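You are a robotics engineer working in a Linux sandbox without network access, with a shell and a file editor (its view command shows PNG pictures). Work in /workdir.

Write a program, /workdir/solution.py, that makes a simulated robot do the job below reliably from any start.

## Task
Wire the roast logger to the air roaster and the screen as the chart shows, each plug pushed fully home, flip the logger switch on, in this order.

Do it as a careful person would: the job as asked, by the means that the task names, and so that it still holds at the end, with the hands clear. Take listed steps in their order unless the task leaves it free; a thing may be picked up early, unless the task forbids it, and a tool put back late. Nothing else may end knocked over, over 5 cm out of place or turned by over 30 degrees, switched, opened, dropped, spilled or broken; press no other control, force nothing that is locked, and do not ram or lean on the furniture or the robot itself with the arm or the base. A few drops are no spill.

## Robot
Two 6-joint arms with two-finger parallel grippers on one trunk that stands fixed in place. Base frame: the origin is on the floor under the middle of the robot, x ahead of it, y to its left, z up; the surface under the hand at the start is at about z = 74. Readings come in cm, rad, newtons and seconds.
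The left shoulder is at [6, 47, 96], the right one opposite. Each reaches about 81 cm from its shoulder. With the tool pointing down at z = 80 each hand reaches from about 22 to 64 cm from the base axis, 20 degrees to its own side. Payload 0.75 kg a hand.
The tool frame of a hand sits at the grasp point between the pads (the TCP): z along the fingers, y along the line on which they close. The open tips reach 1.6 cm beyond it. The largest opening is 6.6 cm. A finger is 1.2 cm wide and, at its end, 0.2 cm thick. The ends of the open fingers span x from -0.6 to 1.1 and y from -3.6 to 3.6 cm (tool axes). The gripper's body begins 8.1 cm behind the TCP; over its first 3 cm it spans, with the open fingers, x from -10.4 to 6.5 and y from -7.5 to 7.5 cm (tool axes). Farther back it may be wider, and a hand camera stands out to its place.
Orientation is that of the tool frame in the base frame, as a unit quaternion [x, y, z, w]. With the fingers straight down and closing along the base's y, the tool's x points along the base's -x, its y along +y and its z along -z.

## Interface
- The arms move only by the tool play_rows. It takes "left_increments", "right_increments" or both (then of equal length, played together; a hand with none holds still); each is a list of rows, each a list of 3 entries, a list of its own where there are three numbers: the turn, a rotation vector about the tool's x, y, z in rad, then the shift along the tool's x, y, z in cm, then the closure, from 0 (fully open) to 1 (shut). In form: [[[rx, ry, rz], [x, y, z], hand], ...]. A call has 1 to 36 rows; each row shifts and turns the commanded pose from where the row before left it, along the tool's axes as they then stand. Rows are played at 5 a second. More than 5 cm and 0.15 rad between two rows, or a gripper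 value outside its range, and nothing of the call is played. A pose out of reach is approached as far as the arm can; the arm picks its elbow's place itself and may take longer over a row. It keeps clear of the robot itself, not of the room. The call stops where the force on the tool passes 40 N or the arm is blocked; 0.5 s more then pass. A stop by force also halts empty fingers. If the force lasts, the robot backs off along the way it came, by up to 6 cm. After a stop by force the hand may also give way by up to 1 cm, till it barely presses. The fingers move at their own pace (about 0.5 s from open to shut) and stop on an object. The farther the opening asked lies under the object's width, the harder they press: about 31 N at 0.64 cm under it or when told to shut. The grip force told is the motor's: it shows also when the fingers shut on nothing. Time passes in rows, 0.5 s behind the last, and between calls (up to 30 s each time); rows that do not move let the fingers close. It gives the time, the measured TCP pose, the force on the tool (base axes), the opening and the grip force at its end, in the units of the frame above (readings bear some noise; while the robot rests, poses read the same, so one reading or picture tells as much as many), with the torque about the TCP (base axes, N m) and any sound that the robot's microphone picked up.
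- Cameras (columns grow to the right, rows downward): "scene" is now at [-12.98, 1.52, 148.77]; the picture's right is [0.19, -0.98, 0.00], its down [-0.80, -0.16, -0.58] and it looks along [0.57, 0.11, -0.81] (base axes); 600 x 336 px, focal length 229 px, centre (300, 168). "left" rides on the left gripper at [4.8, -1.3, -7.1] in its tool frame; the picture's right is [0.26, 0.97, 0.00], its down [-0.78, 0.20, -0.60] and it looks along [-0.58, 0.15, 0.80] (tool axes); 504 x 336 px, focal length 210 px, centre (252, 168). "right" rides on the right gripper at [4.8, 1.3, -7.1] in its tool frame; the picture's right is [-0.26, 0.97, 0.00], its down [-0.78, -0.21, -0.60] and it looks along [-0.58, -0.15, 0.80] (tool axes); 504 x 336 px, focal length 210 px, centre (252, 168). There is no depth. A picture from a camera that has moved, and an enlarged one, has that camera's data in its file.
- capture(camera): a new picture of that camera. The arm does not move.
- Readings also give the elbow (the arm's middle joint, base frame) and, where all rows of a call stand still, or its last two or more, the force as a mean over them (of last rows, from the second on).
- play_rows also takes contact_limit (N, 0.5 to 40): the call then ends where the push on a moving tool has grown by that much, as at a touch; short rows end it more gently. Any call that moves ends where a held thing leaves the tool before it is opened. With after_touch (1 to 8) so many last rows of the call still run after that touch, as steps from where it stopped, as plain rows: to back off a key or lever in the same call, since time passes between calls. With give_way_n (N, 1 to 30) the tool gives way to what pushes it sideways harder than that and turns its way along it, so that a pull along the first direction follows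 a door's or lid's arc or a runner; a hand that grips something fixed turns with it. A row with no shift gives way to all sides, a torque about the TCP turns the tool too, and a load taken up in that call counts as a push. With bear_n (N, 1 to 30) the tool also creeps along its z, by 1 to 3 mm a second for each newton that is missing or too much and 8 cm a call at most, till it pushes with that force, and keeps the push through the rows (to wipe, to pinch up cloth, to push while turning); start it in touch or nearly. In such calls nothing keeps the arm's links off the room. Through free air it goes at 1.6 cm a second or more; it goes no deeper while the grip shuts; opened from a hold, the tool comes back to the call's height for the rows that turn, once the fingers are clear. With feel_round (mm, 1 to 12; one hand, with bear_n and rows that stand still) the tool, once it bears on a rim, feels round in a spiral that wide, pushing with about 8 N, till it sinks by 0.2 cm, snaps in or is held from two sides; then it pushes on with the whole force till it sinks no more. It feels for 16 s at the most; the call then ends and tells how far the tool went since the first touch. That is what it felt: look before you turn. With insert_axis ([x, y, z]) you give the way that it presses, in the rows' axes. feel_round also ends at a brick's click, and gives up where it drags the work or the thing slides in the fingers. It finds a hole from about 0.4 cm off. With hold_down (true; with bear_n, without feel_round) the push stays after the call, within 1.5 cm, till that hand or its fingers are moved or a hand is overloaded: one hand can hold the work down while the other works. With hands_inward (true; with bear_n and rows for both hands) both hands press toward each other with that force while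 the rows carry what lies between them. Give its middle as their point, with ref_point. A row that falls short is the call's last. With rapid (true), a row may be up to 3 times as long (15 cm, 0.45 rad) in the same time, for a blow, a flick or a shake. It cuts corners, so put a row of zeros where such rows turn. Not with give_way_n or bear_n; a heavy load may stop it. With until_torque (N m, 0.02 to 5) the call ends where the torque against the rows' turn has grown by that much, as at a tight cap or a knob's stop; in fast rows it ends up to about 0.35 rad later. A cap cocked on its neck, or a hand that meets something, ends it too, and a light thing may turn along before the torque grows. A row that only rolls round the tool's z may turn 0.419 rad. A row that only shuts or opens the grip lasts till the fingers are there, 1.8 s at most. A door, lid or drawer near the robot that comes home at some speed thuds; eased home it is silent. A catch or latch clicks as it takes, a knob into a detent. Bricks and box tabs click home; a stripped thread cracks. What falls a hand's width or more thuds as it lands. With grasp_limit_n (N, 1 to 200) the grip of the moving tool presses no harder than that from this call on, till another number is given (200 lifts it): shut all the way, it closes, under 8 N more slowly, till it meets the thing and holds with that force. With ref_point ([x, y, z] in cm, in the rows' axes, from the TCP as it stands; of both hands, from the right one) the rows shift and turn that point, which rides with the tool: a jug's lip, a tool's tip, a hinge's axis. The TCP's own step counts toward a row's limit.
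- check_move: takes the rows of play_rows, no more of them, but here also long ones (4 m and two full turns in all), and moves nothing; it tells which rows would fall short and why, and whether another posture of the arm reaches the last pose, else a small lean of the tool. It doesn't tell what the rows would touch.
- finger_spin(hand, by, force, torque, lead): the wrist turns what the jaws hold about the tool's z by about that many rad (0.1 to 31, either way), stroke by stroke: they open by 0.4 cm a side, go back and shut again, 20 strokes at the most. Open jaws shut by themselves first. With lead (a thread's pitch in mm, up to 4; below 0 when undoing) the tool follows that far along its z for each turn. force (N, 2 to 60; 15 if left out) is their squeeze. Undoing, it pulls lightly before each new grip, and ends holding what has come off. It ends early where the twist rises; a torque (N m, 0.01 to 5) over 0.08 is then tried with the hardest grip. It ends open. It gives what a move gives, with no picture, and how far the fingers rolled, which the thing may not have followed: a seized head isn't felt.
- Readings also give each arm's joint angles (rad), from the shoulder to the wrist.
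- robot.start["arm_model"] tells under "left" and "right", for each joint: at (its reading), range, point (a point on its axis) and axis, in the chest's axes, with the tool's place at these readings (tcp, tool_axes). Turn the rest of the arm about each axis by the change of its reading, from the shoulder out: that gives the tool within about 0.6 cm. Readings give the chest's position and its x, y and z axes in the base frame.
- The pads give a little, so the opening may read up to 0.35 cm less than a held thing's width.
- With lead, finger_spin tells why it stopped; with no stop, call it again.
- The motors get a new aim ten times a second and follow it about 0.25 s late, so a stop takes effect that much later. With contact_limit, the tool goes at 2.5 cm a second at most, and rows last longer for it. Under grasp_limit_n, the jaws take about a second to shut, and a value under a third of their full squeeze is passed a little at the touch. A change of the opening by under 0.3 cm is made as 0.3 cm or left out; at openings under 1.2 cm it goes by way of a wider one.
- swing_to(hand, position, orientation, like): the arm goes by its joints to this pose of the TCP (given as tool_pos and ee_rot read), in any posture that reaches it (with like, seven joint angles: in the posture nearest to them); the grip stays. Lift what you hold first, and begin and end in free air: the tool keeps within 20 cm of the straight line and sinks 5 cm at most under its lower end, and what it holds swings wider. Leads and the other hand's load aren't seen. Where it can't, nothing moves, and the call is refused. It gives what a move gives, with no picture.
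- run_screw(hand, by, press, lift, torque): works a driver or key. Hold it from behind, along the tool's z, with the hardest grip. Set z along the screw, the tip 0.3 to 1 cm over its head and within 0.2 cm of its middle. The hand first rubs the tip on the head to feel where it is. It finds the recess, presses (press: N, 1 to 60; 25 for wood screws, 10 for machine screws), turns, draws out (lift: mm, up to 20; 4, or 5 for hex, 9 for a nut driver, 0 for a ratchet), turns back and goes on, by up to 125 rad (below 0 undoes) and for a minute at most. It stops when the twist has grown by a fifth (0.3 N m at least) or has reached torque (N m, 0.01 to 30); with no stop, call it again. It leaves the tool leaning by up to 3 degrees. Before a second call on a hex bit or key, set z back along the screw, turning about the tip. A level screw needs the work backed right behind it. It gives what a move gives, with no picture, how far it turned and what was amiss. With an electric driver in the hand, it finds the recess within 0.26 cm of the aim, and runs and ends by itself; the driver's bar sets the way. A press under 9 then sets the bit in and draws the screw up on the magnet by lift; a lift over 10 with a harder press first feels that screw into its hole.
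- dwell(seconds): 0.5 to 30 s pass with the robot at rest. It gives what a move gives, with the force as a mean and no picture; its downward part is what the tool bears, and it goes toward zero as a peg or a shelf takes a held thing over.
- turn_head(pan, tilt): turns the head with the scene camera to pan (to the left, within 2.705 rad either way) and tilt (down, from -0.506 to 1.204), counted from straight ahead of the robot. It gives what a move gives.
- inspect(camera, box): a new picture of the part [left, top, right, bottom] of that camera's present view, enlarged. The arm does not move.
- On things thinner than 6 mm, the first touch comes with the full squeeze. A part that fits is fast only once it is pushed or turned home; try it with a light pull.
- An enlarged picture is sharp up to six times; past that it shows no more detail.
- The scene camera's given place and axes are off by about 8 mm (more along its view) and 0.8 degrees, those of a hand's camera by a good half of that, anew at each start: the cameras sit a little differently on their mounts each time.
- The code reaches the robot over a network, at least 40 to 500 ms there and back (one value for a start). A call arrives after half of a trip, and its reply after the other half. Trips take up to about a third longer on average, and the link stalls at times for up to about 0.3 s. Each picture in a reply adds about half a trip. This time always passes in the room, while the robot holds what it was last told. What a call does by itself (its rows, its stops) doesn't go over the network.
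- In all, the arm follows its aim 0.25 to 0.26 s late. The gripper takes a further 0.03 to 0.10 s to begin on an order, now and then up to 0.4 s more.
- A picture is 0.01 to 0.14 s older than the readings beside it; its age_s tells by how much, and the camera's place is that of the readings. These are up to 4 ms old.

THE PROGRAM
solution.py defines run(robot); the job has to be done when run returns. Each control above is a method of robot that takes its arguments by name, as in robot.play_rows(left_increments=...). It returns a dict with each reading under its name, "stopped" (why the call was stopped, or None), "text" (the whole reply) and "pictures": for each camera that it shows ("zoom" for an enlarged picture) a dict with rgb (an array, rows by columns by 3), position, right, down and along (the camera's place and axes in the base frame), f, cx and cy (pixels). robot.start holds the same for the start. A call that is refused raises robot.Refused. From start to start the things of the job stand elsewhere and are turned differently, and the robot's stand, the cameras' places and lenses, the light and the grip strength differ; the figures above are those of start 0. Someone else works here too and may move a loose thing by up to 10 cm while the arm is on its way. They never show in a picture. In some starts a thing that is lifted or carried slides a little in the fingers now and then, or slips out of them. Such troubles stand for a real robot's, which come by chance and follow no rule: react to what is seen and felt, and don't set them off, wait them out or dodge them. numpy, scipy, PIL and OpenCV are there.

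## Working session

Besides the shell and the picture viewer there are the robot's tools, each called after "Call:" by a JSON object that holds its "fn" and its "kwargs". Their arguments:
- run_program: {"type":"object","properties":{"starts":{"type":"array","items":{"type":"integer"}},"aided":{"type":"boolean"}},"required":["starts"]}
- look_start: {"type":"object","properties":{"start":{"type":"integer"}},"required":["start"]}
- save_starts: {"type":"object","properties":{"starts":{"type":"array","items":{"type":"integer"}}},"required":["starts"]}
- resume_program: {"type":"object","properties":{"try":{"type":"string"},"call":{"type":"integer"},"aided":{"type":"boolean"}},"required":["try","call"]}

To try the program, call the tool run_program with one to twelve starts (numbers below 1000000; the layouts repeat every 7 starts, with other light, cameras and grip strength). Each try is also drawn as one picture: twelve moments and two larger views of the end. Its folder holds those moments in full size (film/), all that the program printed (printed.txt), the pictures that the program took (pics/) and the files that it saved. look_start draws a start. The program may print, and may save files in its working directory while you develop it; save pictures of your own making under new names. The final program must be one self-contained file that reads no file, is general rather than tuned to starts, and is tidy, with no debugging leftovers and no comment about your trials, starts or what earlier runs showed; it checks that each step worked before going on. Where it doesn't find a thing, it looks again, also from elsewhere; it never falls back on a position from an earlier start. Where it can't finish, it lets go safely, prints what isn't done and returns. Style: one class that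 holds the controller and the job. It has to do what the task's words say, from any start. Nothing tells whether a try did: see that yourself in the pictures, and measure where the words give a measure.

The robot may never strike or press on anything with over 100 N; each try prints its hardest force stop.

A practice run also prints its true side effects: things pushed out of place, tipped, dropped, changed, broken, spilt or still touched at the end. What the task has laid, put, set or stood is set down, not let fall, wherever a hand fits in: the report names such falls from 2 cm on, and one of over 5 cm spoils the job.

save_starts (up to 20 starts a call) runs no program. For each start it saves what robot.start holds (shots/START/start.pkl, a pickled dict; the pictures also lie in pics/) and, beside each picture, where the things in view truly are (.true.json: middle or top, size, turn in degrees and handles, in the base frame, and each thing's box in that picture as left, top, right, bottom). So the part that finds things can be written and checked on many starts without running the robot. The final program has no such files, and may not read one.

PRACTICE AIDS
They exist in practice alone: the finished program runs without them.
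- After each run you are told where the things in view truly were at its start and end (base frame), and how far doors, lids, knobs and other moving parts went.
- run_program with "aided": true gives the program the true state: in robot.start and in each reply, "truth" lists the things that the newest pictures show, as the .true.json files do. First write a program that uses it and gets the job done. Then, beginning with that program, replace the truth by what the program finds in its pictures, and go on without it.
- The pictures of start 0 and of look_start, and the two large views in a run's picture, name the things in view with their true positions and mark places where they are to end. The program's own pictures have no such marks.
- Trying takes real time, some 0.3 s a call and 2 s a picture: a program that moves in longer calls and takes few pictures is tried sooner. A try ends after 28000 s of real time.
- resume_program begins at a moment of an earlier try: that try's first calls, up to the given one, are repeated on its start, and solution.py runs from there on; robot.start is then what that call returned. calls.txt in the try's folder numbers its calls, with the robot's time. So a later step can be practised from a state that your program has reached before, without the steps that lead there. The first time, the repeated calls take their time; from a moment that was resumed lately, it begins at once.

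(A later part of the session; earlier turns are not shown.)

```bash
cd /workdir && cat src/a_head.py src/b_arm.py
```

```text
"""Wire the roast logger to the roaster and the screen as the chart shows, then switch it on.

Lengths are in cm and angles in rad. A pose is a 4x4 matrix. The frames of a device's front and of
a plug both have x along the way the plug goes in, y to the left and z up.
"""
from functools import cache
from itertools import product
from types import SimpleNamespace as Record

import cv2
import numpy as np
from scipy import ndimage
from scipy.optimize import linear_sum_assignment
from scipy.spatial.transform import Rotation
from scipy.stats import theilslopes

HANDS = ("left", "right")
SIDE = {"left": 1.0, "right": -1.0}
JOINTS = [0, 1, 3, 4, 5, 6]
TABLE_Z = 74.0
STIFFNESS = np.array([7800, 21000, 24000, 4300, 8000, 3000])  # of the joints, in N cm per rad
SLACK = np.array([4.5, 12, 6.5, 0.5, 2.5, 4]) / 1000  # how far friction lets each joint trail its aim
FULL_OPENING = 6.6
LEAN = np.radians(24)
FINGERTIP = (0.256, 0.0, 1.6)  # the middle of the fingers' ends, in the tool frame

# The equipment: sockets stand in a row, each under its label.
SOCKET_HEIGHT = 4.2
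CASE_HEIGHT = 10.2
ROCKER_HEIGHT = 9.1
SOCKET_PITCH = 5.0
LABEL_RISE = 2.2
HOLES = {"pair": [(0.56, 0.27), (-0.56, 0.31)], "jack": [(0.0, 0.25)], "net": [(0.0, None)]}
LEADS = {"green": "pair", "yellow": "pair", "red": "pair", "black": "jack", "blue": "net"}
# A plug's frame lies in the middle of its body's front. Behind the body comes a black sleeve.
PLUGS = {"pair": Record(body=(3.2, 2.5, 1.3), nose=(1.5, 1.55, 0.45), gloss=[0.05]),
         "jack": Record(body=(3.0, 1.4, 1.4), nose=(1.4, 0.35, 0.35), gloss=[0.28, 0.05]),
         "net": Record(body=(2.8, 1.6, 1.4), nose=(1.3, 1.2, 0.85), gloss=[0.05])}
ROUNDING = 0.2
CORD_LENGTH = 45.0
SLEEVE = Record(length=1.25, wide=0.415, narrow=0.265)
HUES = {"red": 3, "yellow": 27, "green": 60, "blue": 108}
ROCKING = np.array([(0, 0), (0, 1), (0, -1), (1, -1), (1, 1), (-1, 1), (-1, -1), (0, 0)])  # to the left and up
FRONT_SCALE = 40  # pixels per cm in straightened pictures of a front


class Trouble(Exception):
    """A step did not work."""


# ---------------------------------------------------------------------------------- geometry

def pose(position=(0, 0, 0), turn=(0, 0, 0)):
    """Pose from a position and a rotation vector."""
    matrix = np.eye(4)
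    matrix[:3, :3] = cv2.Rodrigues(np.array(turn, float))[0]
    matrix[:3, 3] = position
    return matrix


def level(position, yaw=0.0):
    return pose(position, (0, 0, yaw))


def inverse(matrix):
    return np.linalg.inv(matrix)


def place(matrix, points):
    return np.asarray(points, float) @ matrix[:3, :3].T + matrix[:3, 3]


def turn_of(matrix):
    return Rotation.from_matrix(matrix[:3, :3]).as_rotvec()


def yaw_of(matrix):
    return np.arctan2(matrix[1, 0], matrix[0, 0])


def wrap(angle):
    return (angle + np.pi) % (2 * np.pi) - np.pi


def shifted(matrix, shift):
    return pose(shift) @ matrix


def pointing(position, yaw=0.0, lean=0.0):
    """Tool pose with the fingers down, leaning forward by lean in the direction yaw."""
    return level(position, yaw) @ pose(turn=(0, np.pi - lean, 0))


def fuse(mean, cov, residual, active=None, rounds=4):
    """Robust iterated Kalman update; residual(x) is in units of its own standard deviation."""
    x = mean.copy()
    for k in range(rounds):
        r = residual(x)
        slope = np.zeros((len(r), len(x)))
        for i in range(len(x)) if active is None else active:
            probe = x.copy()
            probe[i] += 1e-5
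            slope[:, i] = (residual(probe) - r) / 1e-5
        spread = 1 + (r / 2) ** 2 if k else np.ones(len(r))
        gain = np.linalg.solve(slope @ cov @ slope.T + np.diag(spread), slope @ cov).T
        x = mean + gain @ (slope @ (x - mean) - r)
    after = cov - gain @ slope @ cov
    return x, (after + after.T) / 2


# ---------------------------------------------------------------------------------- pictures

def project(view, points, camera=None):
    """Pixel coordinates of points; pixel centres lie at whole numbers."""
    camera = view.camera if camera is None else camera
    local = (np.asarray(points, float) - camera[:3, 3]) @ camera[:3, :3]
    return local[..., :2] / np.maximum(local[..., 2:], 0.3) * view.f + view.centre


def on_plane(view, pixel, plane):
    """Where a pixel's ray meets the z = 0 plane of a pose."""
    camera = inverse(plane) @ view.camera
    ray = camera[:3, :3] @ np.append((np.asarray(pixel) - view.centre) / view.f, 1)
    return place(plane, camera[:3, 3] - ray * camera[2, 3] / ray[2])


def straighten(view, image, corner, across, down, size, scale, border=cv2.BORDER_REPLICATE):
    """Resample a picture on a plane: size in cm from the corner, scale in pixels per cm."""
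    across, down = np.asarray(across) / scale, np.asarray(down) / scale
    first = np.asarray(corner) + (across + down) / 2 - view.camera[:3, 3]
    lens = np.array([[view.f, 0, view.centre[0]], [0, view.f, view.centre[1]], [0, 0, 1]])
    warp = lens @ view.camera[:3, :3].T @ np.column_stack([across, down, first])
    shape = int(round(size[0] * scale)), int(round(size[1] * scale))
    return cv2.warpPerspective(image, warp, shape, borderMode=border,
                               flags=cv2.INTER_LINEAR | cv2.WARP_INVERSE_MAP)


def front_picture(view, image, front, left, top, size, scale=FRONT_SCALE):
    """A device's front as seen square on, from the corner (left, top) of its own frame."""
    return straighten(view, image, place(front, (0, left, top)), -front[:3, 1], -front[:3, 2], size, scale)


def blur(image, sigma):
    return cv2.GaussianBlur(image.astype(np.float32), (0, 0), sigma)


def disc(diameter):
    size = int(diameter) // 2 * 2 + 1
    return cv2.getStructuringElement(cv2.MORPH_ELLIPSE, (size, size))


def opened(mask, diameter):
    return cv2.morphologyEx(mask.astype(np.uint8), cv2.MORPH_OPEN, disc(diameter))


def blobs(mask, least=1):
    """Connected parts of a mask, the largest first."""
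    count, labels, stats, centres = cv2.connectedComponentsWithStats(mask.astype(np.uint8))
    found = [Record(mask=labels == i, box=stats[i, :4], area=stats[i, 4], centre=centres[i])
             for i in range(1, count) if stats[i, 4] >= least]
    return sorted(found, key=lambda blob: -blob.area)


def peak(scores):
    """Column, row and height of the highest score, to a fraction of a pixel."""
    row, column = np.unravel_index(scores.argmax(), scores.shape)
    if not (0 < column < scores.shape[1] - 1 and 0 < row < scores.shape[0] - 1):
        return column, row, -1.0
    (a, b, c), (d, _, e) = scores[row, column - 1:column + 2], scores[row - 1:row + 2, column]
    return column + (a - c) / (2 * (a - 2 * b + c) - 1e-9), row + (d - e) / (2 * (d - 2 * b + e) - 1e-9), b


def similarity(image, template):
    return cv2.matchTemplate(image.astype(np.float32), template.astype(np.float32), cv2.TM_CCOEFF_NORMED)


def whiteness(rgb):
    return rgb.min(axis=2).astype(np.float32)


def hsv(rgb):
    hue, saturation, value = np.moveaxis(cv2.cvtColor(rgb, cv2.COLOR_RGB2HSV).astype(np.float32), 2, 0)
    return hue, saturation / 255, value


def colour_masks(rgb):
    """For each lead's colour, a mask of the pixels that show it; what may be a shadow counts as half black."""
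    hue, saturation, value = channels = hsv(rgb)
    wooden = (np.abs(hue - 17) < 7) & (saturation > 0.3) & (value > 0.6 * np.percentile(value, 80))
    wood_hue, wood_saturation, wood_value = (np.median(channel[wooden]) if wooden.any() else 0 for channel in channels)
    matt = (value < 0.7 * wood_value) & (saturation < 0.42)
    glossy = (value < 0.9 * wood_value) & (saturation < 0.45 * wood_saturation)
    masks = {"black": np.maximum(0.7 * (value < 0.4 * wood_value), matt | glossy)}
    for colour, width, pale, dark in (("red", 6, 0.42, 70), ("yellow", 7, 0.28, 70), ("green", 20, 0.24, 35), ("blue", 14, 0.3, 55)):
        masks[colour] = (np.abs((hue - HUES[colour] + 90) % 180 - 90) <= width) & (saturation > pale) & (value > dark)
    masks["yellow"] &= hue >= wood_hue + np.where(saturation > 0.9 * wood_saturation, 3.5, 5.5)
    return masks


def other_cords(view, colour):
    """Mask of the coloured cords and plugs that may hide a plug of this colour."""
    return np.any([opened(mask, 2) for shade, mask in view.masks.items() if shade not in (colour, "black")], axis=0)


def socket_template(holes, dark, size, scale):
    """Drawing of some holes, given as (offset to the left, radius); on a dark front they have a rim."""
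    width, height = int(size[0] * scale), int(size[1] * scale)
    across, down = np.meshgrid((np.arange(4 * width) - 2 * width + 0.5) / (4 * scale),
                               (np.arange(4 * height) - 2 * height + 0.5) / (4 * scale))
    outside = np.min([np.hypot(across + left, down) - radius if radius else
                      np.maximum(np.abs(across) - 0.64, np.abs(down) - 0.475) for left, radius in holes], axis=0)
    drawing = np.select([outside < 0, outside < 0.06], [0.0, 1.0], 0.15 if dark else 1.0)
    return cv2.resize(drawing.astype(np.float32), (width, height), interpolation=cv2.INTER_AREA)


def word_shape(ink):
    """A word cut out and scaled to a common size, with its ratio of width to height."""
    mask = ink > 0.5 * np.percentile(ink, 99.5)
    rows, columns = np.nonzero(mask.any(axis=1))[0], np.nonzero(mask.any(axis=0))[0]
    cut = ink[rows[0]:rows[-1] + 1, columns[0]:columns[-1] + 1]
    picture = blur(cv2.resize(cut, (96, 24), interpolation=cv2.INTER_AREA), 1.0)
    return Record(picture=picture, ratio=cut.shape[1] / cut.shape[0])


def word_likeness(a, b):
    return float(similarity(a.picture, b.picture)[0, 0]) - 0.5 * abs(np.log(a.ratio / b.ratio))


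def find_edges(image, points, normals, reach, least):
    """For each point, the step up in the image along its normal: the pixel, and whether there is one."""
    steps = np.arange(-reach - 2, reach + 2.01, 0.25)
    path = points[:, None] + steps[None, :, None] * normals[:, None]
    profile = ndimage.map_coordinates(image, [path[..., 1], path[..., 0]], order=1, mode="nearest")
    rise = 4 * ndimage.gaussian_filter1d(profile, 4, axis=1, order=1, mode="nearest")
    best = (rise * np.exp(-0.5 * (steps / reach) ** 2)).argmax(axis=1)
    inside = ((points > 2) & (points < np.array(image.shape[::-1]) - 3)).all(axis=1)
    return points + steps[best, None] * normals, inside & (rise[np.arange(len(best)), best] > least)


def centre_edges(rgb, points, normals):
    """Move points that lie near edges to where the colour is half way from one side's to the other's."""
    steps = np.arange(-2.5, 2.51, 0.25)
    for _ in range(2):
        path = (points[:, None] + steps[None, :, None] * normals[:, None]).astype(np.float32)
        profile = cv2.remap(rgb.astype(np.float32), path[..., 0], path[..., 1], cv2.INTER_LINEAR)
        change = profile[:, -4:].mean(axis=1) - profile[:, :4].mean(axis=1)
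        rise = np.clip(np.einsum("nkc,nc->nk", np.gradient(profile, axis=1), change), 0, None) ** 2 + 1e-6
        points = points + np.clip(rise @ steps / rise.sum(axis=1), -1, 1)[:, None] * normals
    return points


def finger_outline(side, opening):
    """Corners of a finger's outline in the tool frame: front edge, tip, rear edge."""
    corners = np.array([[-1.171, 0.222, -1.4], [-0.235, 0, 1.6], [0.748, 0, 1.6],
                        [0.748, 0.154, 1.6], [1.174, 0.954, -0.4]])
    return (corners + (0, opening / 2, 0)) * (1, side, 1)


def finger_hull(side, opening):
    """Points in the tool frame that span a finger."""
    corners = [(x, y, 1.6) for x in (-0.235, 0.748) for y in (0, 0.154)]
    corners += [(x, y, -5.4) for x in (-2.42, 2.24) for y in (0.5, 3.0)]
    return (np.array(corners) + (0, opening / 2, 0)) * (1, side, 1)


@cache
def gripper_hull():
    """Points in the tool frame that span the half open fingers, their rail, the bracket and the camera."""
    rest = [(x, side * y, z) for side in (-1, 1)
            for x, y, z in ((-2.5, 7.5, -8.1), (3.0, 7.5, -8.1), (-10.4, 2.0, -10.6), (6.5, 3.5, -7.1))]
    fingers = np.array([finger_hull(side, 3.5) for side in (-1, 1)])
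    return np.vstack([*np.linspace(fingers[:, :4], fingers[:, 4:], 8).reshape(-1, 3), *rest])


def paint_hull(mask, pixels, value=1):
    corners = cv2.convexHull(np.clip(pixels, -3000, 3000).astype(np.float32))
    cv2.fillConvexPoly(mask, np.round(corners * 16).astype(np.int32), value, shift=4)


def covers(corners, pixels):
    """Which pixels lie within the hull of some corners."""
    hull = cv2.convexHull(corners.astype(np.float32))
    return np.array([cv2.pointPolygonTest(hull, (float(u), float(v)), False) >= 0 for u, v in pixels])


def tint(rgb, colour):
    """A picture in which a plug of this colour is higher than the wood, by about 0.4."""
    red, green, blue = np.moveaxis(blur(rgb, 0.6), 2, 0)
    if colour == "black":
        return -0.5 * np.log(np.maximum(2 * red - blue, 0) + 50)
    more, less, whole = {"green": (green, red, green + red), "blue": (blue, red, blue + red),
                         "red": (red, green, green + red), "yellow": (green, blue, red)}[colour]
    return (more - less) / (whole + 20)


def box_corners(first, size):
    """Corners of a box that lies round the x axis, from first on."""
    return np.array(list(product((0, 1), (-0.5, 0.5), (-0.5, 0.5)))) * size + (first, 0, 0)


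def cone_points(first, last, first_radius, last_radius):
    turns = np.linspace(0, 2 * np.pi, 12, endpoint=False)
    return np.array([(x, radius * np.cos(turn), radius * np.sin(turn))
                     for x, radius in ((first, first_radius), (last, last_radius)) for turn in turns])


def plug_parts(shape):
    """Points that span a plug's body, its sleeve and the beginning of its cord."""
    rear = -shape.body[0]
    return (box_corners(rear, shape.body), cone_points(rear, rear - SLEEVE.length, SLEEVE.wide, SLEEVE.narrow),
            cone_points(rear, rear - 4, SLEEVE.wide + 0.08, 0.5))


def grazing(eye, point, along, radius, gloss):
    """The two normals at which a round edge ends in the sight of an eye; a glossy one ends earlier,
    where it begins to mirror what lies behind it."""
    sight = (eye - point) - along * ((eye - point) @ along)
    distance = np.linalg.norm(sight)
    facing = min(1.0, (radius + gloss * np.linalg.norm(eye - point)) / distance)
    return [(facing * sight + side * np.sqrt(1 - facing ** 2) * np.cross(along, sight)) / distance for side in (-1, 1)]


def plug_outline(shape, eye, gloss):
    """Points on the outline of a plug as seen from an eye, each with its edge's direction, its normal
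    and whether it lies on the sleeve."""
    samples = []
    middle, inner = np.array([-shape.body[0] / 2, 0, 0]), np.array(shape.body) / 2 - ROUNDING
    for signs in product((-1, 0, 1), repeat=3):
        if signs.count(0) == 1:
            along, centre = np.eye(3)[signs.index(0)], middle + inner * signs
            for normal in grazing(eye, centre, along, ROUNDING, gloss):
                if (normal * signs >= 0).all():
< truncated lines 333-385 >
...r.pose[:3, 0] > 0.85


def grip_on(plug, lean, turn=0.0):
    """The tool's pose in the frame of a plug that it holds by the sides, its fingertips just off the table."""
    length, _, height = shape_of(plug).body
    return pointing((0.3 * np.cos(turn) - length / 2, 0, 0.35 - height / 2), turn, lean) @ inverse(pose(FINGERTIP))


def pinch_behind(plug, lean, turn):
    """The tool's pose in the frame of a plug whose cord it pinches just behind the sleeve."""
    length, _, height = shape_of(plug).body
    return pointing((-length - 2.1, 0, 0.15 - height / 2), turn, lean) @ inverse(pose(FINGERTIP))


def cord_between(first, second):
    """Points in plan along a slack cord and the plugs at its ends."""
    fronts, tails = (np.array([place(end, (x, 0, 0))[:2] for end in (first, second)]) for x in (0, -4.3))
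    span = np.linalg.norm(tails[0] - tails[1])
    slack = 0.14 * np.sqrt(max(0.0, CORD_LENGTH ** 2 - span ** 2))
    bends = tails + slack * (tails - fronts) + 0.27 * span / CORD_LENGTH * (tails[::-1] - tails)
    t = np.linspace(0, 1, 40)[:, None]
    cord = (1 - t) ** 3 * tails[0] + 3 * t * (1 - t) * ((1 - t) * bends[0] + t * bends[1]) + t ** 3 * tails[1]
    return np.vstack([(fronts[0] + tails[0]) / 2, cord, (fronts[1] + tails[1]) / 2])


def distinct(plugs):
    """The best of each group of sightings of one plug, in the order of their scores."""
    kept = []
    for plug in sorted(plugs, key=lambda plug: -plug.score):
        if all(apart(plug, other) > 1.3 for other in kept):
            kept.append(plug)
    return kept

class Wiring:
    """The controller and the job."""

    def __init__(self, robot):
        self.robot = robot
        self.now = robot.start
        self.model = {hand: self.arm_model(hand) for hand in HANDS}
        self.lens = {name: (picture["f"], picture["rgb"].shape[1::-1])
                     for name, picture in robot.start["pictures"].items()}
        self.mount = {hand: inverse(self.read_pose(hand)) @ self.camera_of(robot.start["pictures"][hand])
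                      for hand in HANDS}
        self.aim = {hand: self.read_pose(hand) for hand in HANDS}
        self.trail = {hand: np.zeros(6) for hand in HANDS}
        self.closure = {hand: 0.0 for hand in HANDS}
        self.parked = set()
        self.heard = ""
        self.held = None
        self.switched_on = False
        self.scene_camera = None
        self.scene_error = np.eye(4)
        self.fronts = []
        self.sockets = []
        self.doubted = []  # sightings of plugs that a closer look did not bear out
        self.seen_close = []  # what that look showed instead

        # What is learnt from the pictures: for each arm the errors of its joints and of its camera's
        # mount, then the table's height, then for each front its x, y, yaw and its labels' offset.
        arm = [0.02, 0.02, 0.02, 0.05, 0.045, 0.05, 0.35, 0.35, 0.65, 0.007, 0.007, 0.007]
        self.belief = np.r_[np.zeros(24), TABLE_Z]
        self.doubt = np.diag(np.r_[arm, arm, 0.3] ** 2)

    def ask(self, control, **arguments):
        """Call one of the robot's controls, and keep what it heard meanwhile."""
        reply = getattr(self.robot, control)(**arguments)
        self.heard += reply.get("heard", "")
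        return reply

    # ------------------------------------------------------------------------------ kinematics

    def arm_model(self, hand):
        given = self.now["arm_model"][hand]
        chest = np.array(self.now["chest position"])
        axes = np.array(given["axis"])[JOINTS]
        tool = pose(given["tcp"] + chest, Rotation.from_matrix(np.transpose(given["tool_axes"])).as_rotvec())
        return Record(at=np.array(given["at"])[JOINTS], limits=np.array(given["range"])[JOINTS], tool=tool,
                      axes=axes / np.linalg.norm(axes, axis=1)[:, None],
                      points=np.array(given["point"])[JOINTS] + chest)

    def forward(self, hand, joints):
        """The tool's pose at these joint angles, and its Jacobian."""
        model = self.model[hand]
        chain, axes, points = np.eye(4), [], []
        for axis, point, angle in zip(model.axes, model.points, joints - model.at):
            axes.append(chain[:3, :3] @ axis)
            points.append(place(chain, point))
            link = pose(turn=axis * angle)
            link[:3, 3] = point - link[:3, :3] @ point
            chain = chain @ link
        tool = chain @ model.tool
        return tool, np.vstack([np.cross(axes, tool[:3, 3] - points).T, np.transpose(axes)])

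    def solve(self, hand, goal):
        """Joint angles that put the tool at a pose with the elbow up, or None."""
        reach = goal[:2, 3] - self.model[hand].points[0, :2]
        bearing = -SIDE[hand] * np.arctan2(reach[1], reach[0])
        spin = wrap(bearing + SIDE[hand] * np.arctan2(-goal[0, 1], goal[1, 1]))
        joints = np.array([bearing, 0.5, 1.6, 0.0, 0.9, spin])
        weight = np.array([1, 1, 1, 20, 20, 20])
        for _ in range(40):
            tool, jacobian = self.forward(hand, joints)
            miss = weight * np.r_[goal[:3, 3] - tool[:3, 3], turn_of(goal @ inverse(tool))]
            if np.linalg.norm(miss) < 0.003:
                return joints
            slope = weight[:, None] * jacobian
            step = np.linalg.solve(slope.T @ slope + 0.05 * np.eye(6), slope.T @ miss)
            joints = joints + step / max(1, np.abs(step).max() / 0.35)
        return None

    def ease(self, hand, goal):
        """How far the arm stays from its limits and from a straight elbow or wrist; below 0 is too near."""
        joints = self.solve(hand, goal)
        if joints is None:
            return -1.0
        joints = joints - self.errors(hand)[:6]
        limits = self.model[hand].limits
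        room = np.minimum(joints - limits[:, 0], limits[:, 1] - joints).min()
        return min(room - 0.03, joints[2] - 0.42, joints[4] - 0.2, 1.4 - abs(joints[3]))

    def errors(self, hand, belief=None):
        first = 12 * HANDS.index(hand)
        return (self.belief if belief is None else belief)[first:first + 12]

    def bend(self, hand, joints, offsets):
        """What takes the tool's pose as read to its true pose."""
        return self.forward(hand, joints + offsets)[0] @ inverse(self.forward(hand, joints)[0])

    def joints(self, hand):
        return np.array(self.now[hand + "_joint angles"])[JOINTS]

    def read_pose(self, hand):
        return pose(self.now[hand + "_tool_pos"], Rotation.from_quat(self.now[hand + "_ee_rot"]).as_rotvec())

    def tool(self, hand):
        return self.bend(hand, self.joints(hand), self.errors(hand)[:6]) @ self.read_pose(hand)

    def joints_for(self, hand, goal):
        joints = self.solve(hand, goal)
        if joints is None:
            raise Trouble(f"the {hand} hand cannot reach {goal[:3, 3].round(1)}")
        return joints

    def as_read(self, hand, goal):
        """What the readings show when the tool is truly at this pose."""
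        return self.bend(hand, self.joints_for(hand, goal), -self.errors(hand)[:6]) @ goal

    @property
    def table(self):
        return self.belief[24]

    # ------------------------------------------------------------------------------ motion

    def rows_to(self, hand, start, goal, stride):
        turn = turn_of(inverse(start) @ goal)
        shift = goal[:3, 3] - start[:3, 3]
        count = int(max(1, np.ceil(np.linalg.norm(shift) / stride), np.ceil(np.linalg.norm(turn) / 0.12)))
        rows = []
        for k in range(count):
            axes = (start @ pose(turn=turn * k / count))[:3, :3]
            rows.append([(turn / count).tolist(), (axes.T @ shift / count).tolist(), self.closure[hand]])
        return rows

    def command(self, hand, aims, stride=3.5):
        """Play straight lines through poses given as the readings count them; tell if all were played."""
        rows, start = [], self.aim[hand]
        for aim in aims:
            rows += self.rows_to(hand, start, aim, stride)
            before, after = self.solve(hand, start), self.solve(hand, aim)
            if before is not None and after is not None:
                self.trail[hand] = np.clip(self.trail[hand] + after - before, -SLACK, SLACK)
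            start = aim
        rows += [[[0, 0, 0], [0, 0, 0], self.closure[hand]]] * 3
        self.parked.discard(hand)
        for first in range(0, len(rows), 36):
            self.now = self.ask("play_rows", **{hand + "_increments": rows[first:first + 36]})
            if self.now["stopped"]:
                self.aim[hand], self.trail[hand] = self.read_pose(hand), np.zeros(6)
                return False
        self.aim[hand] = start
        return True

    def travel(self, hand, *goals, stride=3.5):
        """Move through free air to a true pose, by way of those before it that are within reach."""
        way = [goal for goal in goals[:-1] if self.ease(hand, goal) > -0.15]
        aims = [self.as_read(hand, goal) for goal in way + [goals[-1]]]
        for _ in range(2):
            if not self.command(hand, aims, stride):
                self.check_hold()
                raise Trouble(f"the {hand} hand was stopped: {self.now['stopped']}")
            miss = inverse(self.aim[hand]) @ self.read_pose(hand)
            if np.linalg.norm(miss[:3, 3]) < 2.5 and np.linalg.norm(turn_of(miss)) < 0.12:
                return
            self.note("short", miss=miss[:3, 3], r=turn_of(miss))
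            self.aim[hand], aims = self.read_pose(hand), aims[-1:]
        raise Trouble(f"the {hand} hand did not get where it was sent")

    def slack_for(self, hand, change):
        """How far each joint turns for a change of the tool's pose, and the slack it has to take up first."""
        here = self.tool(hand)
        turns = self.joints_for(hand, change @ here) - self.joints_for(hand, here)
        return turns, np.clip(self.trail[hand] + 6 * turns, -SLACK, SLACK) - self.trail[hand]

    def nudge(self, hand, change, stride=1.0):
        """Move the tool from where it is by a change of pose given in the base frame."""
        turns, slack = self.slack_for(hand, change)
        aim = self.joints_for(hand, self.aim[hand])
        return self.command(hand, [self.bend(hand, aim, step) @ self.aim[hand] for step in (slack, slack + turns)], stride)

    def lag(self, hand, direction):
        """By how much the joints' aims lead them while the tool, now free, moves along a direction."""
        lead = self.joints_for(hand, self.aim[hand]) - self.joints_for(hand, self.read_pose(hand))
        return lead + self.slack_for(hand, pose(direction))[1]

    def bear(self, hand, direction, force, **options):
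        """Creep along a direction of the base frame till the tool pushes with a force, then ease off."""
        def rows(shift):
            return {hand + "_increments": [[[0, 0, 0], shift.tolist(), self.closure[hand]]] * 10}

        axis = self.tool(hand)[:3, :3].T @ direction
        self.now = self.ask("play_rows", bear_n=force, insert_axis=axis.tolist(), **rows(0 * axis), **options)
        if not self.now["stopped"]:  # only a stop sets the arm's aim back to where the tool is
            self.now = self.ask("play_rows", contact_limit=0.5, **rows(0.08 * axis))
            self.note("synced", why=str(self.now["stopped"]))
        self.aim[hand] = self.read_pose(hand)

    def press(self, hand, point, forces, lag):
        """Push with one force after another, all acting at a point.

        The soft joints give way unevenly, so a straight push needs an aim that lies beyond the tool by
        as much as the force bends each joint, and by the lag that friction and weight cause."""
        joints, start = self.joints(hand), self.read_pose(hand)
        jacobian, lever = self.forward(hand, joints)[1], point - self.tool(hand)[:3, 3]
        bends = [lag + jacobian.T @ np.r_[force, np.cross(lever, force)] / STIFFNESS for force in forces]
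        self.command(hand, [self.bend(hand, joints, bend) @ start for bend in bends], 0.8)

    def set_opening(self, hand, opening):
        self.closure[hand] = float(1 - opening / FULL_OPENING)
        self.command(hand, [])
        return self.now[hand + "_width"]

    def park(self, hand):
        """Take a hand up and out to its own side, clear of the work and of the head's view."""
        if hand in self.parked:
            return
        here, rest = self.tool(hand), pointing((28, 44 * SIDE[hand], self.table + 30))
        x, y, z = here[:3, 3]
        clear = shifted(here, (min(0.0, 40 - x), 0.15 * (rest[1, 3] - y), self.table + 16 - z))
        self.travel(hand, *[clear] * bool(z < self.table + 14), rest, stride=4.5)
        self.parked.add(hand)

    # ------------------------------------------------------------------------------ cameras

    @staticmethod
    def camera_of(picture):
        axes = np.column_stack([picture["right"], picture["down"], picture["along"]])
        return pose(picture["position"], Rotation.from_matrix(axes).as_rotvec())

    def true_camera(self, view, belief=None, play=0.0):
        """A hand camera's true pose, under a belief and with some play in the joints."""
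        errors = self.errors(view.name, belief)
        bend = self.bend(view.name, view.joints, errors[:6] + play)
        return bend @ view.given @ pose(errors[6:9], errors[9:])

    def camera_in_tool(self, hand, belief=None):
        errors = self.errors(hand, belief)
        return self.mount[hand] @ pose(errors[6:9], errors[9:])

    def look(self, name, target=None, zoom=1.0):
        """Take a picture, enlarged about a point of the room if one is given."""
        if target is None:
            picture = self.ask("capture", camera=name)["pictures"][name]
        else:
            f, size = self.lens[name]
            camera = self.scene_camera if name == "scene" else self.tool(name) @ self.camera_in_tool(name)
            half = np.round(np.array(size) / (2 * zoom))
            middle = project(Record(camera=camera, f=f, centre=np.array(size) / 2), target)
            middle = np.clip(np.round(middle), half, size - half)
            box = [int(v) for v in np.r_[middle - half, middle + half]]
            picture = self.ask("inspect", camera=name, box=box)["pictures"]["zoom"]
        view = Record(name=name, rgb=np.ascontiguousarray(picture["rgb"], np.uint8), f=picture["f"],
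                      centre=np.array([picture["cx"], picture["cy"]]) - 0.5, given=self.camera_of(picture))
        view.hidden = np.zeros(view.rgb.shape[:2], np.uint8)
        view.masks = colour_masks(view.rgb)
        if name == "scene":
            view.camera = self.scene_camera = self.scene_error @ view.given
        else:
            view.joints, view.opening = self.joints(name), self.now[name + "_width"]
            view.camera = self.true_camera(view)
            for side in (-1, 1):
                paint_hull(view.hidden, project(view, finger_hull(side, view.opening), self.camera_in_tool(name)))
        return view
```

```bash
cd /workdir && sed -n 325,390p src/a_head.py; cat src/d_plugs.py
```

```text
    and whether it lies on the sleeve."""
    samples = []
    middle, inner = np.array([-shape.body[0] / 2, 0, 0]), np.array(shape.body) / 2 - ROUNDING
    for signs in product((-1, 0, 1), repeat=3):
        if signs.count(0) == 1:
            along, centre = np.eye(3)[signs.index(0)], middle + inner * signs
            for normal in grazing(eye, centre, along, ROUNDING, gloss):
                if (normal * signs >= 0).all():
                    half = inner @ along
                    samples += [(centre + t * along + ROUNDING * normal, along, normal, (0, 0, 0))
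                                for t in np.linspace(-half, half, int(12 * half))]
    for t in np.linspace(0.15, 0.85, 5):
        along, centre = np.eye(3)[0], np.array([-shape.body[0] - t * SLEEVE.length, 0, 0])
        radius = SLEEVE.wide + t * (SLEEVE.narrow - SLEEVE.wide)
        samples += [(centre + radius * normal, along, normal, (1, 1, 1)) for normal in grazing(eye, centre, along, radius, 0)]
    points, along, normals, sleeve = np.array(samples).transpose(1, 0, 2)
    return points, along, normals, sleeve[:, 0] > 0


def cover(view, colour, plug):
    """How well a plug's outline encloses the pixels of its colour: 1 if they fill it and none spill over."""
    shape = PLUGS[LEADS[colour]]
    body, _, cord = plug_parts(shape)
    zones = np.zeros_like(view.hidden)
    for zone, part in enumerate((box_corners(-shape.body[0] - 0.3, np.add(shape.body, 0.6)), body, cord), 1):
        paint_hull(zones, project(view, place(plug, part)), zone)
    zones[view.hidden > 0] = 0
    around, within = (view.masks[colour][zones == zone] for zone in (1, 2))
    return within.sum() / (within.size + 1) - around.sum() / (around.size + 1)


def cord_over(view, plug):
    """The angle between a plug and another cord that runs over it; None if there is none."""
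    body, sleeve, cord = areas = np.zeros((3, *view.hidden.shape), np.uint8)
    for area, part in zip(areas, plug_parts(shape_of(plug))):
        paint_hull(area, project(view, place(plug.pose, part)))
    detail = view.f / np.linalg.norm(view.camera[:3, 3] - middle_of(plug))
    body = cv2.erode(body, disc(0.4 * detail)) > cord
    black = opened(view.masks["black"] > np.maximum(0.9, view.masks[plug.colour]), 0.3 * detail)
    pixels = np.argwhere(((other_cords(view, plug.colour) & (body | sleeve)) | (black & body)) > view.hidden)[:, ::-1]
    if len(pixels) < 0.2 * detail ** 2:
        return None
    along = np.diff(project(view, place(plug.pose, [(-3, 0, 0), (0, 0, 0)])), axis=0)[0]
    return np.arctan2(np.std(pixels @ (along[1], -along[0])), np.std(pixels @ along))


def shape_of(thing):
    return PLUGS[LEADS[thing.colour]]


def middle_of(plug):
    return place(plug.pose, (-shape_of(plug).body[0] / 2, 0, 0))


def apart(plug, other):
    return np.linalg.norm(middle_of(plug) - middle_of(other))


def alike(plug, other):
    """Whether two sightings show one plug in one pose."""
    return plug.colour == other.colour and apart(plug, other) < 2 and plug.pose[:3, 0] @ other.pose[:3, 0] > 0.85


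def grip_on(plug, lean, turn=0.0):
    """The tool's pose in the frame of a plug that it holds by the sides, its fingertips just off the table."""
    length, _, height = shape_of(plug).body
    # ------------------------------------------------------------------------------ the plugs

    def outline_edges(self, view, colour, plug, reach, gloss):
        """Points of a plug's outline that are in sight, their normals in the picture, the edges found
        within reach of them and whether each was found."""
        shape = PLUGS[LEADS[colour]]
        eye = place(inverse(plug), view.camera[:3, 3])
        points, along, outward, sleeve = plug_outline(shape, eye, gloss)
        pixels, ahead, outside = (project(view, place(plug, points + step)) for step in (0, 0.05 * along, 0.05 * outward))
        normals = (ahead - pixels)[:, ::-1] * (1, -1)
        normals *= np.sign(((pixels - outside) * normals).sum(axis=1, keepdims=True))
        normals /= np.linalg.norm(normals, axis=1, keepdims=True)
        body, _, cord = (project(view, place(plug, part)) for part in plug_parts(shape))
        covered = np.where(sleeve, covers(body, pixels), covers(cord, pixels))
        hidden = view.hidden | cv2.dilate(np.uint8(other_cords(view, colour)), disc(5))
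        free = ~covered & (ndimage.map_coordinates(hidden, pixels.T[::-1], order=0, cval=1) == 0)
        edges, found = np.zeros_like(pixels), np.zeros(len(pixels), bool)
        for part, shade in ((~sleeve, colour), (sleeve, "black")):
            edges[part], found[part] = find_edges(tint(view.rgb, shade), pixels[part], normals[part],
                                                  max(1.5, reach * view.f / np.linalg.norm(eye)), 0.03)
        return points[free], normals[free], centre_edges(view.rgb, edges, normals)[free], found[free]

    def fit_plug(self, view, colour, guess, spread, reaches):
        """A plug's pose fitted to its outline, with the share of the outline that agrees.

        The spread tells how far the guess may be off, along and about the axes of the body's middle."""
        middle = pose((-PLUGS[LEADS[colour]].body[0] / 2, 0, 0))
        blurred = max(0.4, 0.015 * view.f / np.linalg.norm(guess[:3, 3] - view.camera[:3, 3]))

        def moved(x):
            return guess @ middle @ pose(x[:3], x[3:]) @ inverse(middle)

        def fit(gloss):
            x = np.zeros(6)
            for reach in reaches:
                points, normals, edges, found = self.outline_edges(view, colour, moved(x), reach, gloss)
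                if found.sum() < 6:
                    return Record(colour=colour, pose=guess, share=0.0)

                def residual(x):
                    misses = ((project(view, place(moved(x), points)) - edges) * normals).sum(axis=1)
                    return misses[found] / (blurred * max(1, reach / 0.15))

                x, _ = fuse(np.zeros(6), np.diag(np.square(spread) / 4), residual)
            return Record(colour=colour, pose=moved(x), share=(np.abs(residual(x)) < 2).sum() / max(len(points), 25))

        plug = max(map(fit, PLUGS[LEADS[colour]].gloss), key=lambda plug: plug.share)
        plug.merit = plug.share + cover(view, colour, plug.pose)
        return plug

    def fit_held_plug(self, view, colour, guess):
        """The pose of a plug between the fingers, where it may have slid or tipped."""
        plug = self.fit_plug(view, colour, guess, (0.3, 0.15, 0.2, 0.04, 0.15, 0.06), (0.2, 0.1, 0.06))
        if plug.merit > 1.6:
            return plug
        shifts = np.linspace(-0.9, 0.9, 7)
        guesses = [max((guess @ pose((x - 1.5, 0, z), (0, pitch, 0)) @ pose((1.5, 0, 0)) for x, z in product(shifts, shifts[1:-1])),
                       key=lambda other: cover(view, colour, other)) for pitch in np.linspace(-0.6, 0.6, 7)]
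        other = max((self.fit_plug(view, colour, other, (0.4, 0.1, 0.3, 0.04, 0.2, 0.04), (0.25, 0.12, 0.06))
                     for other in guesses), key=lambda plug: plug.merit)
        return other if other.merit > plug.merit + 0.15 else plug

    def fit_loose_plug(self, view, colour, guess, reaches):
        """The pose of a plug on the table; cords may hold it tilted, on an edge or even in the air."""
        length, width, height = PLUGS[LEADS[colour]].body
        plug = self.fit_plug(view, colour, guess, (0.4, 0.4, 0.2, 0.03, 0.03, 0.2), reaches)
        middle = place(guess, (-length / 2, 0, 0))
        ray = view.camera[:3, 3] - middle
        tilts = [(0, 0.3, 0), (0.5, 0, 0), (-0.5, 0, 0), (0, -0.2, 0), (0.5, 0.25, 0), (-0.5, 0.25, 0)]
        if view.name in HANDS:
            tilts += [(0, 0.1, 0.8), (0, 0.6, 0), (0, 0.2, 1.7), (0, 0.2, 2.8), (0.6, 0.2, 2.3)]
        for roll, pitch, lift in tilts:
            if plug.share > 0.9 and plug.merit > 1.5:
                break
            rise = lift + (length * np.sin(abs(pitch)) + width * np.sin(abs(roll)) + height * np.cos(roll)) / 2 - 0.1
            tilted = (level(middle + ray * (self.table + rise - middle[2]) / ray[2], yaw_of(guess))
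                      @ pose(turn=(0, pitch, 0)) @ pose((length / 2, 0, 0), (roll, 0, 0)))
            spread = (0.4 + lift / 2, 0.4, 0.2 + lift / 2, 0.3, 0.15, 0.2)
            other = self.fit_plug(view, colour, tilted, spread, reaches)
            plug = other if other.merit > plug.merit + 0.1 else plug
        return plug

    def resting(self, plug):
        """The pose in which a loose plug is gripped: flat on the table, unless a cord plainly holds it up."""
        length, _, height = shape_of(plug).body
        x, y, z = middle_of(plug)
        rise, pitch = z - self.table - height / 2, -np.arcsin(plug.pose[2, 0])
        rise, pitch = (rise, np.clip(pitch, -0.2, 0.25)) if rise > 0.35 else (np.clip(rise, -0.1, 0.15), 0)
        return (level((x, y, self.table + height / 2 + rise), yaw_of(plug.pose))
                @ pose(turn=(0, pitch, 0)) @ pose((length / 2, 0, 0)))

    def match_plug(self, view, colour, masks, spot):
        """The best poses near a spot, with scores, for a plug that lies flat, by masks of its colour and of black."""
        shape, scale, half, reach = PLUGS[LEADS[colour]], 8, 4.5, 1.25
        corner = spot - (half + reach, half + reach, 0)
        own, black = (straighten(view, mask, corner, (1, 0, 0), (0, 1, 0), [2 * (half + reach)] * 2, scale,
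                                 cv2.BORDER_CONSTANT) for mask in masks)
        eye, matches = view.camera[:3, 3] - spot, []
        for yaw in np.radians(np.arange(0, 360, 10)):
            plug = level((0, 0, 0), yaw) @ pose((shape.body[0] / 2, 0, 0))
            body, sleeve, cord = areas = np.zeros((3, int(2 * half * scale), int(2 * half * scale)), np.uint8)
            for area, part in zip(areas, plug_parts(shape)):
                rays = place(plug, part) - eye
                paint_hull(area, ((eye - rays * eye[2] / rays[:, 2:])[:, :2] + half) * scale - 0.5)
            body = cv2.erode(body, disc(3))
            ring = cv2.dilate(body, disc(scale + 2)) > (cv2.dilate(body, disc(3)) | cord)
            sleeve, body = sleeve > body, body > sleeve
            u, v, score = peak(np.pad(
                cv2.matchTemplate(own, np.float32(body / body.sum() - ring / ring.sum()), cv2.TM_CCORR)
                + cv2.matchTemplate(black, np.float32(0.3 * sleeve / (sleeve.sum() + 1)), cv2.TM_CCORR), 1, "edge"))
            matches.append((score, shifted(plug, spot + ((u - 1) / scale - reach, (v - 1) / scale - reach, 0))))
        matches.sort(key=lambda match: -match[0])
        matches = [match for match in matches if place(match[1], (-5, 0, 0))[0] < self.row_of_fronts]
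        best = matches[0]
        reverse = [match for match in matches if match[1][:3, 0] @ best[1][:3, 0] < -0.7]
        return [match for match in [best] + reverse[:1] if match[0] > max(0.55, best[0] - 0.15)]

    def find_plugs(self, view, colour, middle, size):
        """The plugs of a colour that lie on the table within a rectangle."""
        shape, scale = PLUGS[LEADS[colour]], 8
        corner = np.r_[np.asarray(middle[:2]) - np.array(size) / 2, self.table + shape.body[2] / 2]
        detail = view.f / np.linalg.norm(view.camera[:3, 3] - np.r_[middle[:2], self.table])
        foreign = np.uint8(other_cords(view, colour))
        unknown = cv2.dilate(foreign, disc(3)) > cv2.dilate(opened(foreign, 1.1 * detail), disc(5))
        masks = [np.float32(view.masks[shade] * (view.hidden == 0)) for shade in (colour, "black")]
        masks = [np.where(unknown, blur(mask * ~unknown, 0.3 * detail) / (blur(~unknown, 0.3 * detail) + 0.02), mask)
                 for mask in masks]
        plan = straighten(view, masks[0], corner - (3, 3, 0), (1, 0, 0), (0, 1, 0), np.add(size, 6), scale)
        plan = blur(plan, 0.15 * scale) > 0.45
        if colour == "black":
            plan = plan > cv2.dilate(opened(plan, 3.2 * scale), disc(scale))
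        plan = plan[3 * scale:-3 * scale, 3 * scale:-3 * scale]
        plan[:, max(0, int((self.row_of_fronts - 0.7 - corner[0]) * scale)):] = 0
        shown = straighten(view, np.ones_like(view.hidden), corner, (1, 0, 0), (0, 1, 0), size, scale, cv2.BORDER_CONSTANT)
        bulk, plugs = blur(opened(plan * shown, 0.9 * scale), 0.6 * scale), []
        for _ in range(12):
            row, column = np.unravel_index(bulk.argmax(), bulk.shape)
            if bulk[row, column] < 0.5:
                break
            cv2.circle(bulk, (int(column), int(row)), 2 * scale, 0, -1)
            for score, guess in self.match_plug(view, colour, masks, corner + (column / scale, row / scale, 0)):
                plug = self.fit_loose_plug(view, colour, guess, (0.35, 0.2, 0.1))
                plug.score = score + plug.share
                plugs.append(plug)
        return distinct([plug for plug in plugs if plug.score > 1.3 and plug.merit > 0.9])

    @property
    def row_of_fronts(self):
        return min(self.belief[front.first] for front in self.fronts)

    def survey_plugs(self, colours):
        """The loose plugs of these colours, as the head camera shows them."""
        for hand in HANDS:
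            self.park(hand)
        plugs = []
        for y in (34, 0, -34):
            view = self.look("scene", (self.row_of_fronts - 15, y, self.table), 3.5)
            self.note("survey", view=view)
            for colour in colours:
                plugs += self.find_plugs(view, colour, (self.row_of_fronts - 17, y), (34, 44))
        return distinct(plugs)

    def search_plugs(self, colours):
        """The loose plugs of these colours, as the hand cameras show them from above the table."""
        plugs = []
        for hand in HANDS:
            self.closure[hand] = 0.0
            for back, out in ((12, 44), (12, 30), (12, 16), (12, 3), (24, 8), (24, 24), (24, 40)):
                spot = np.array([self.row_of_fronts - back, SIDE[hand] * out, self.table])
                above = pointing(spot + (0, 0, 13), 0, 0.3)
                if self.ease(hand, above) > 0:
                    self.travel(hand, above)
                    view = self.look(hand, spot, 1.4)
                    plugs += [plug for colour in colours for plug in self.find_plugs(view, colour, spot, (26, 22))]
            self.park(hand)
        return distinct(plugs)
```

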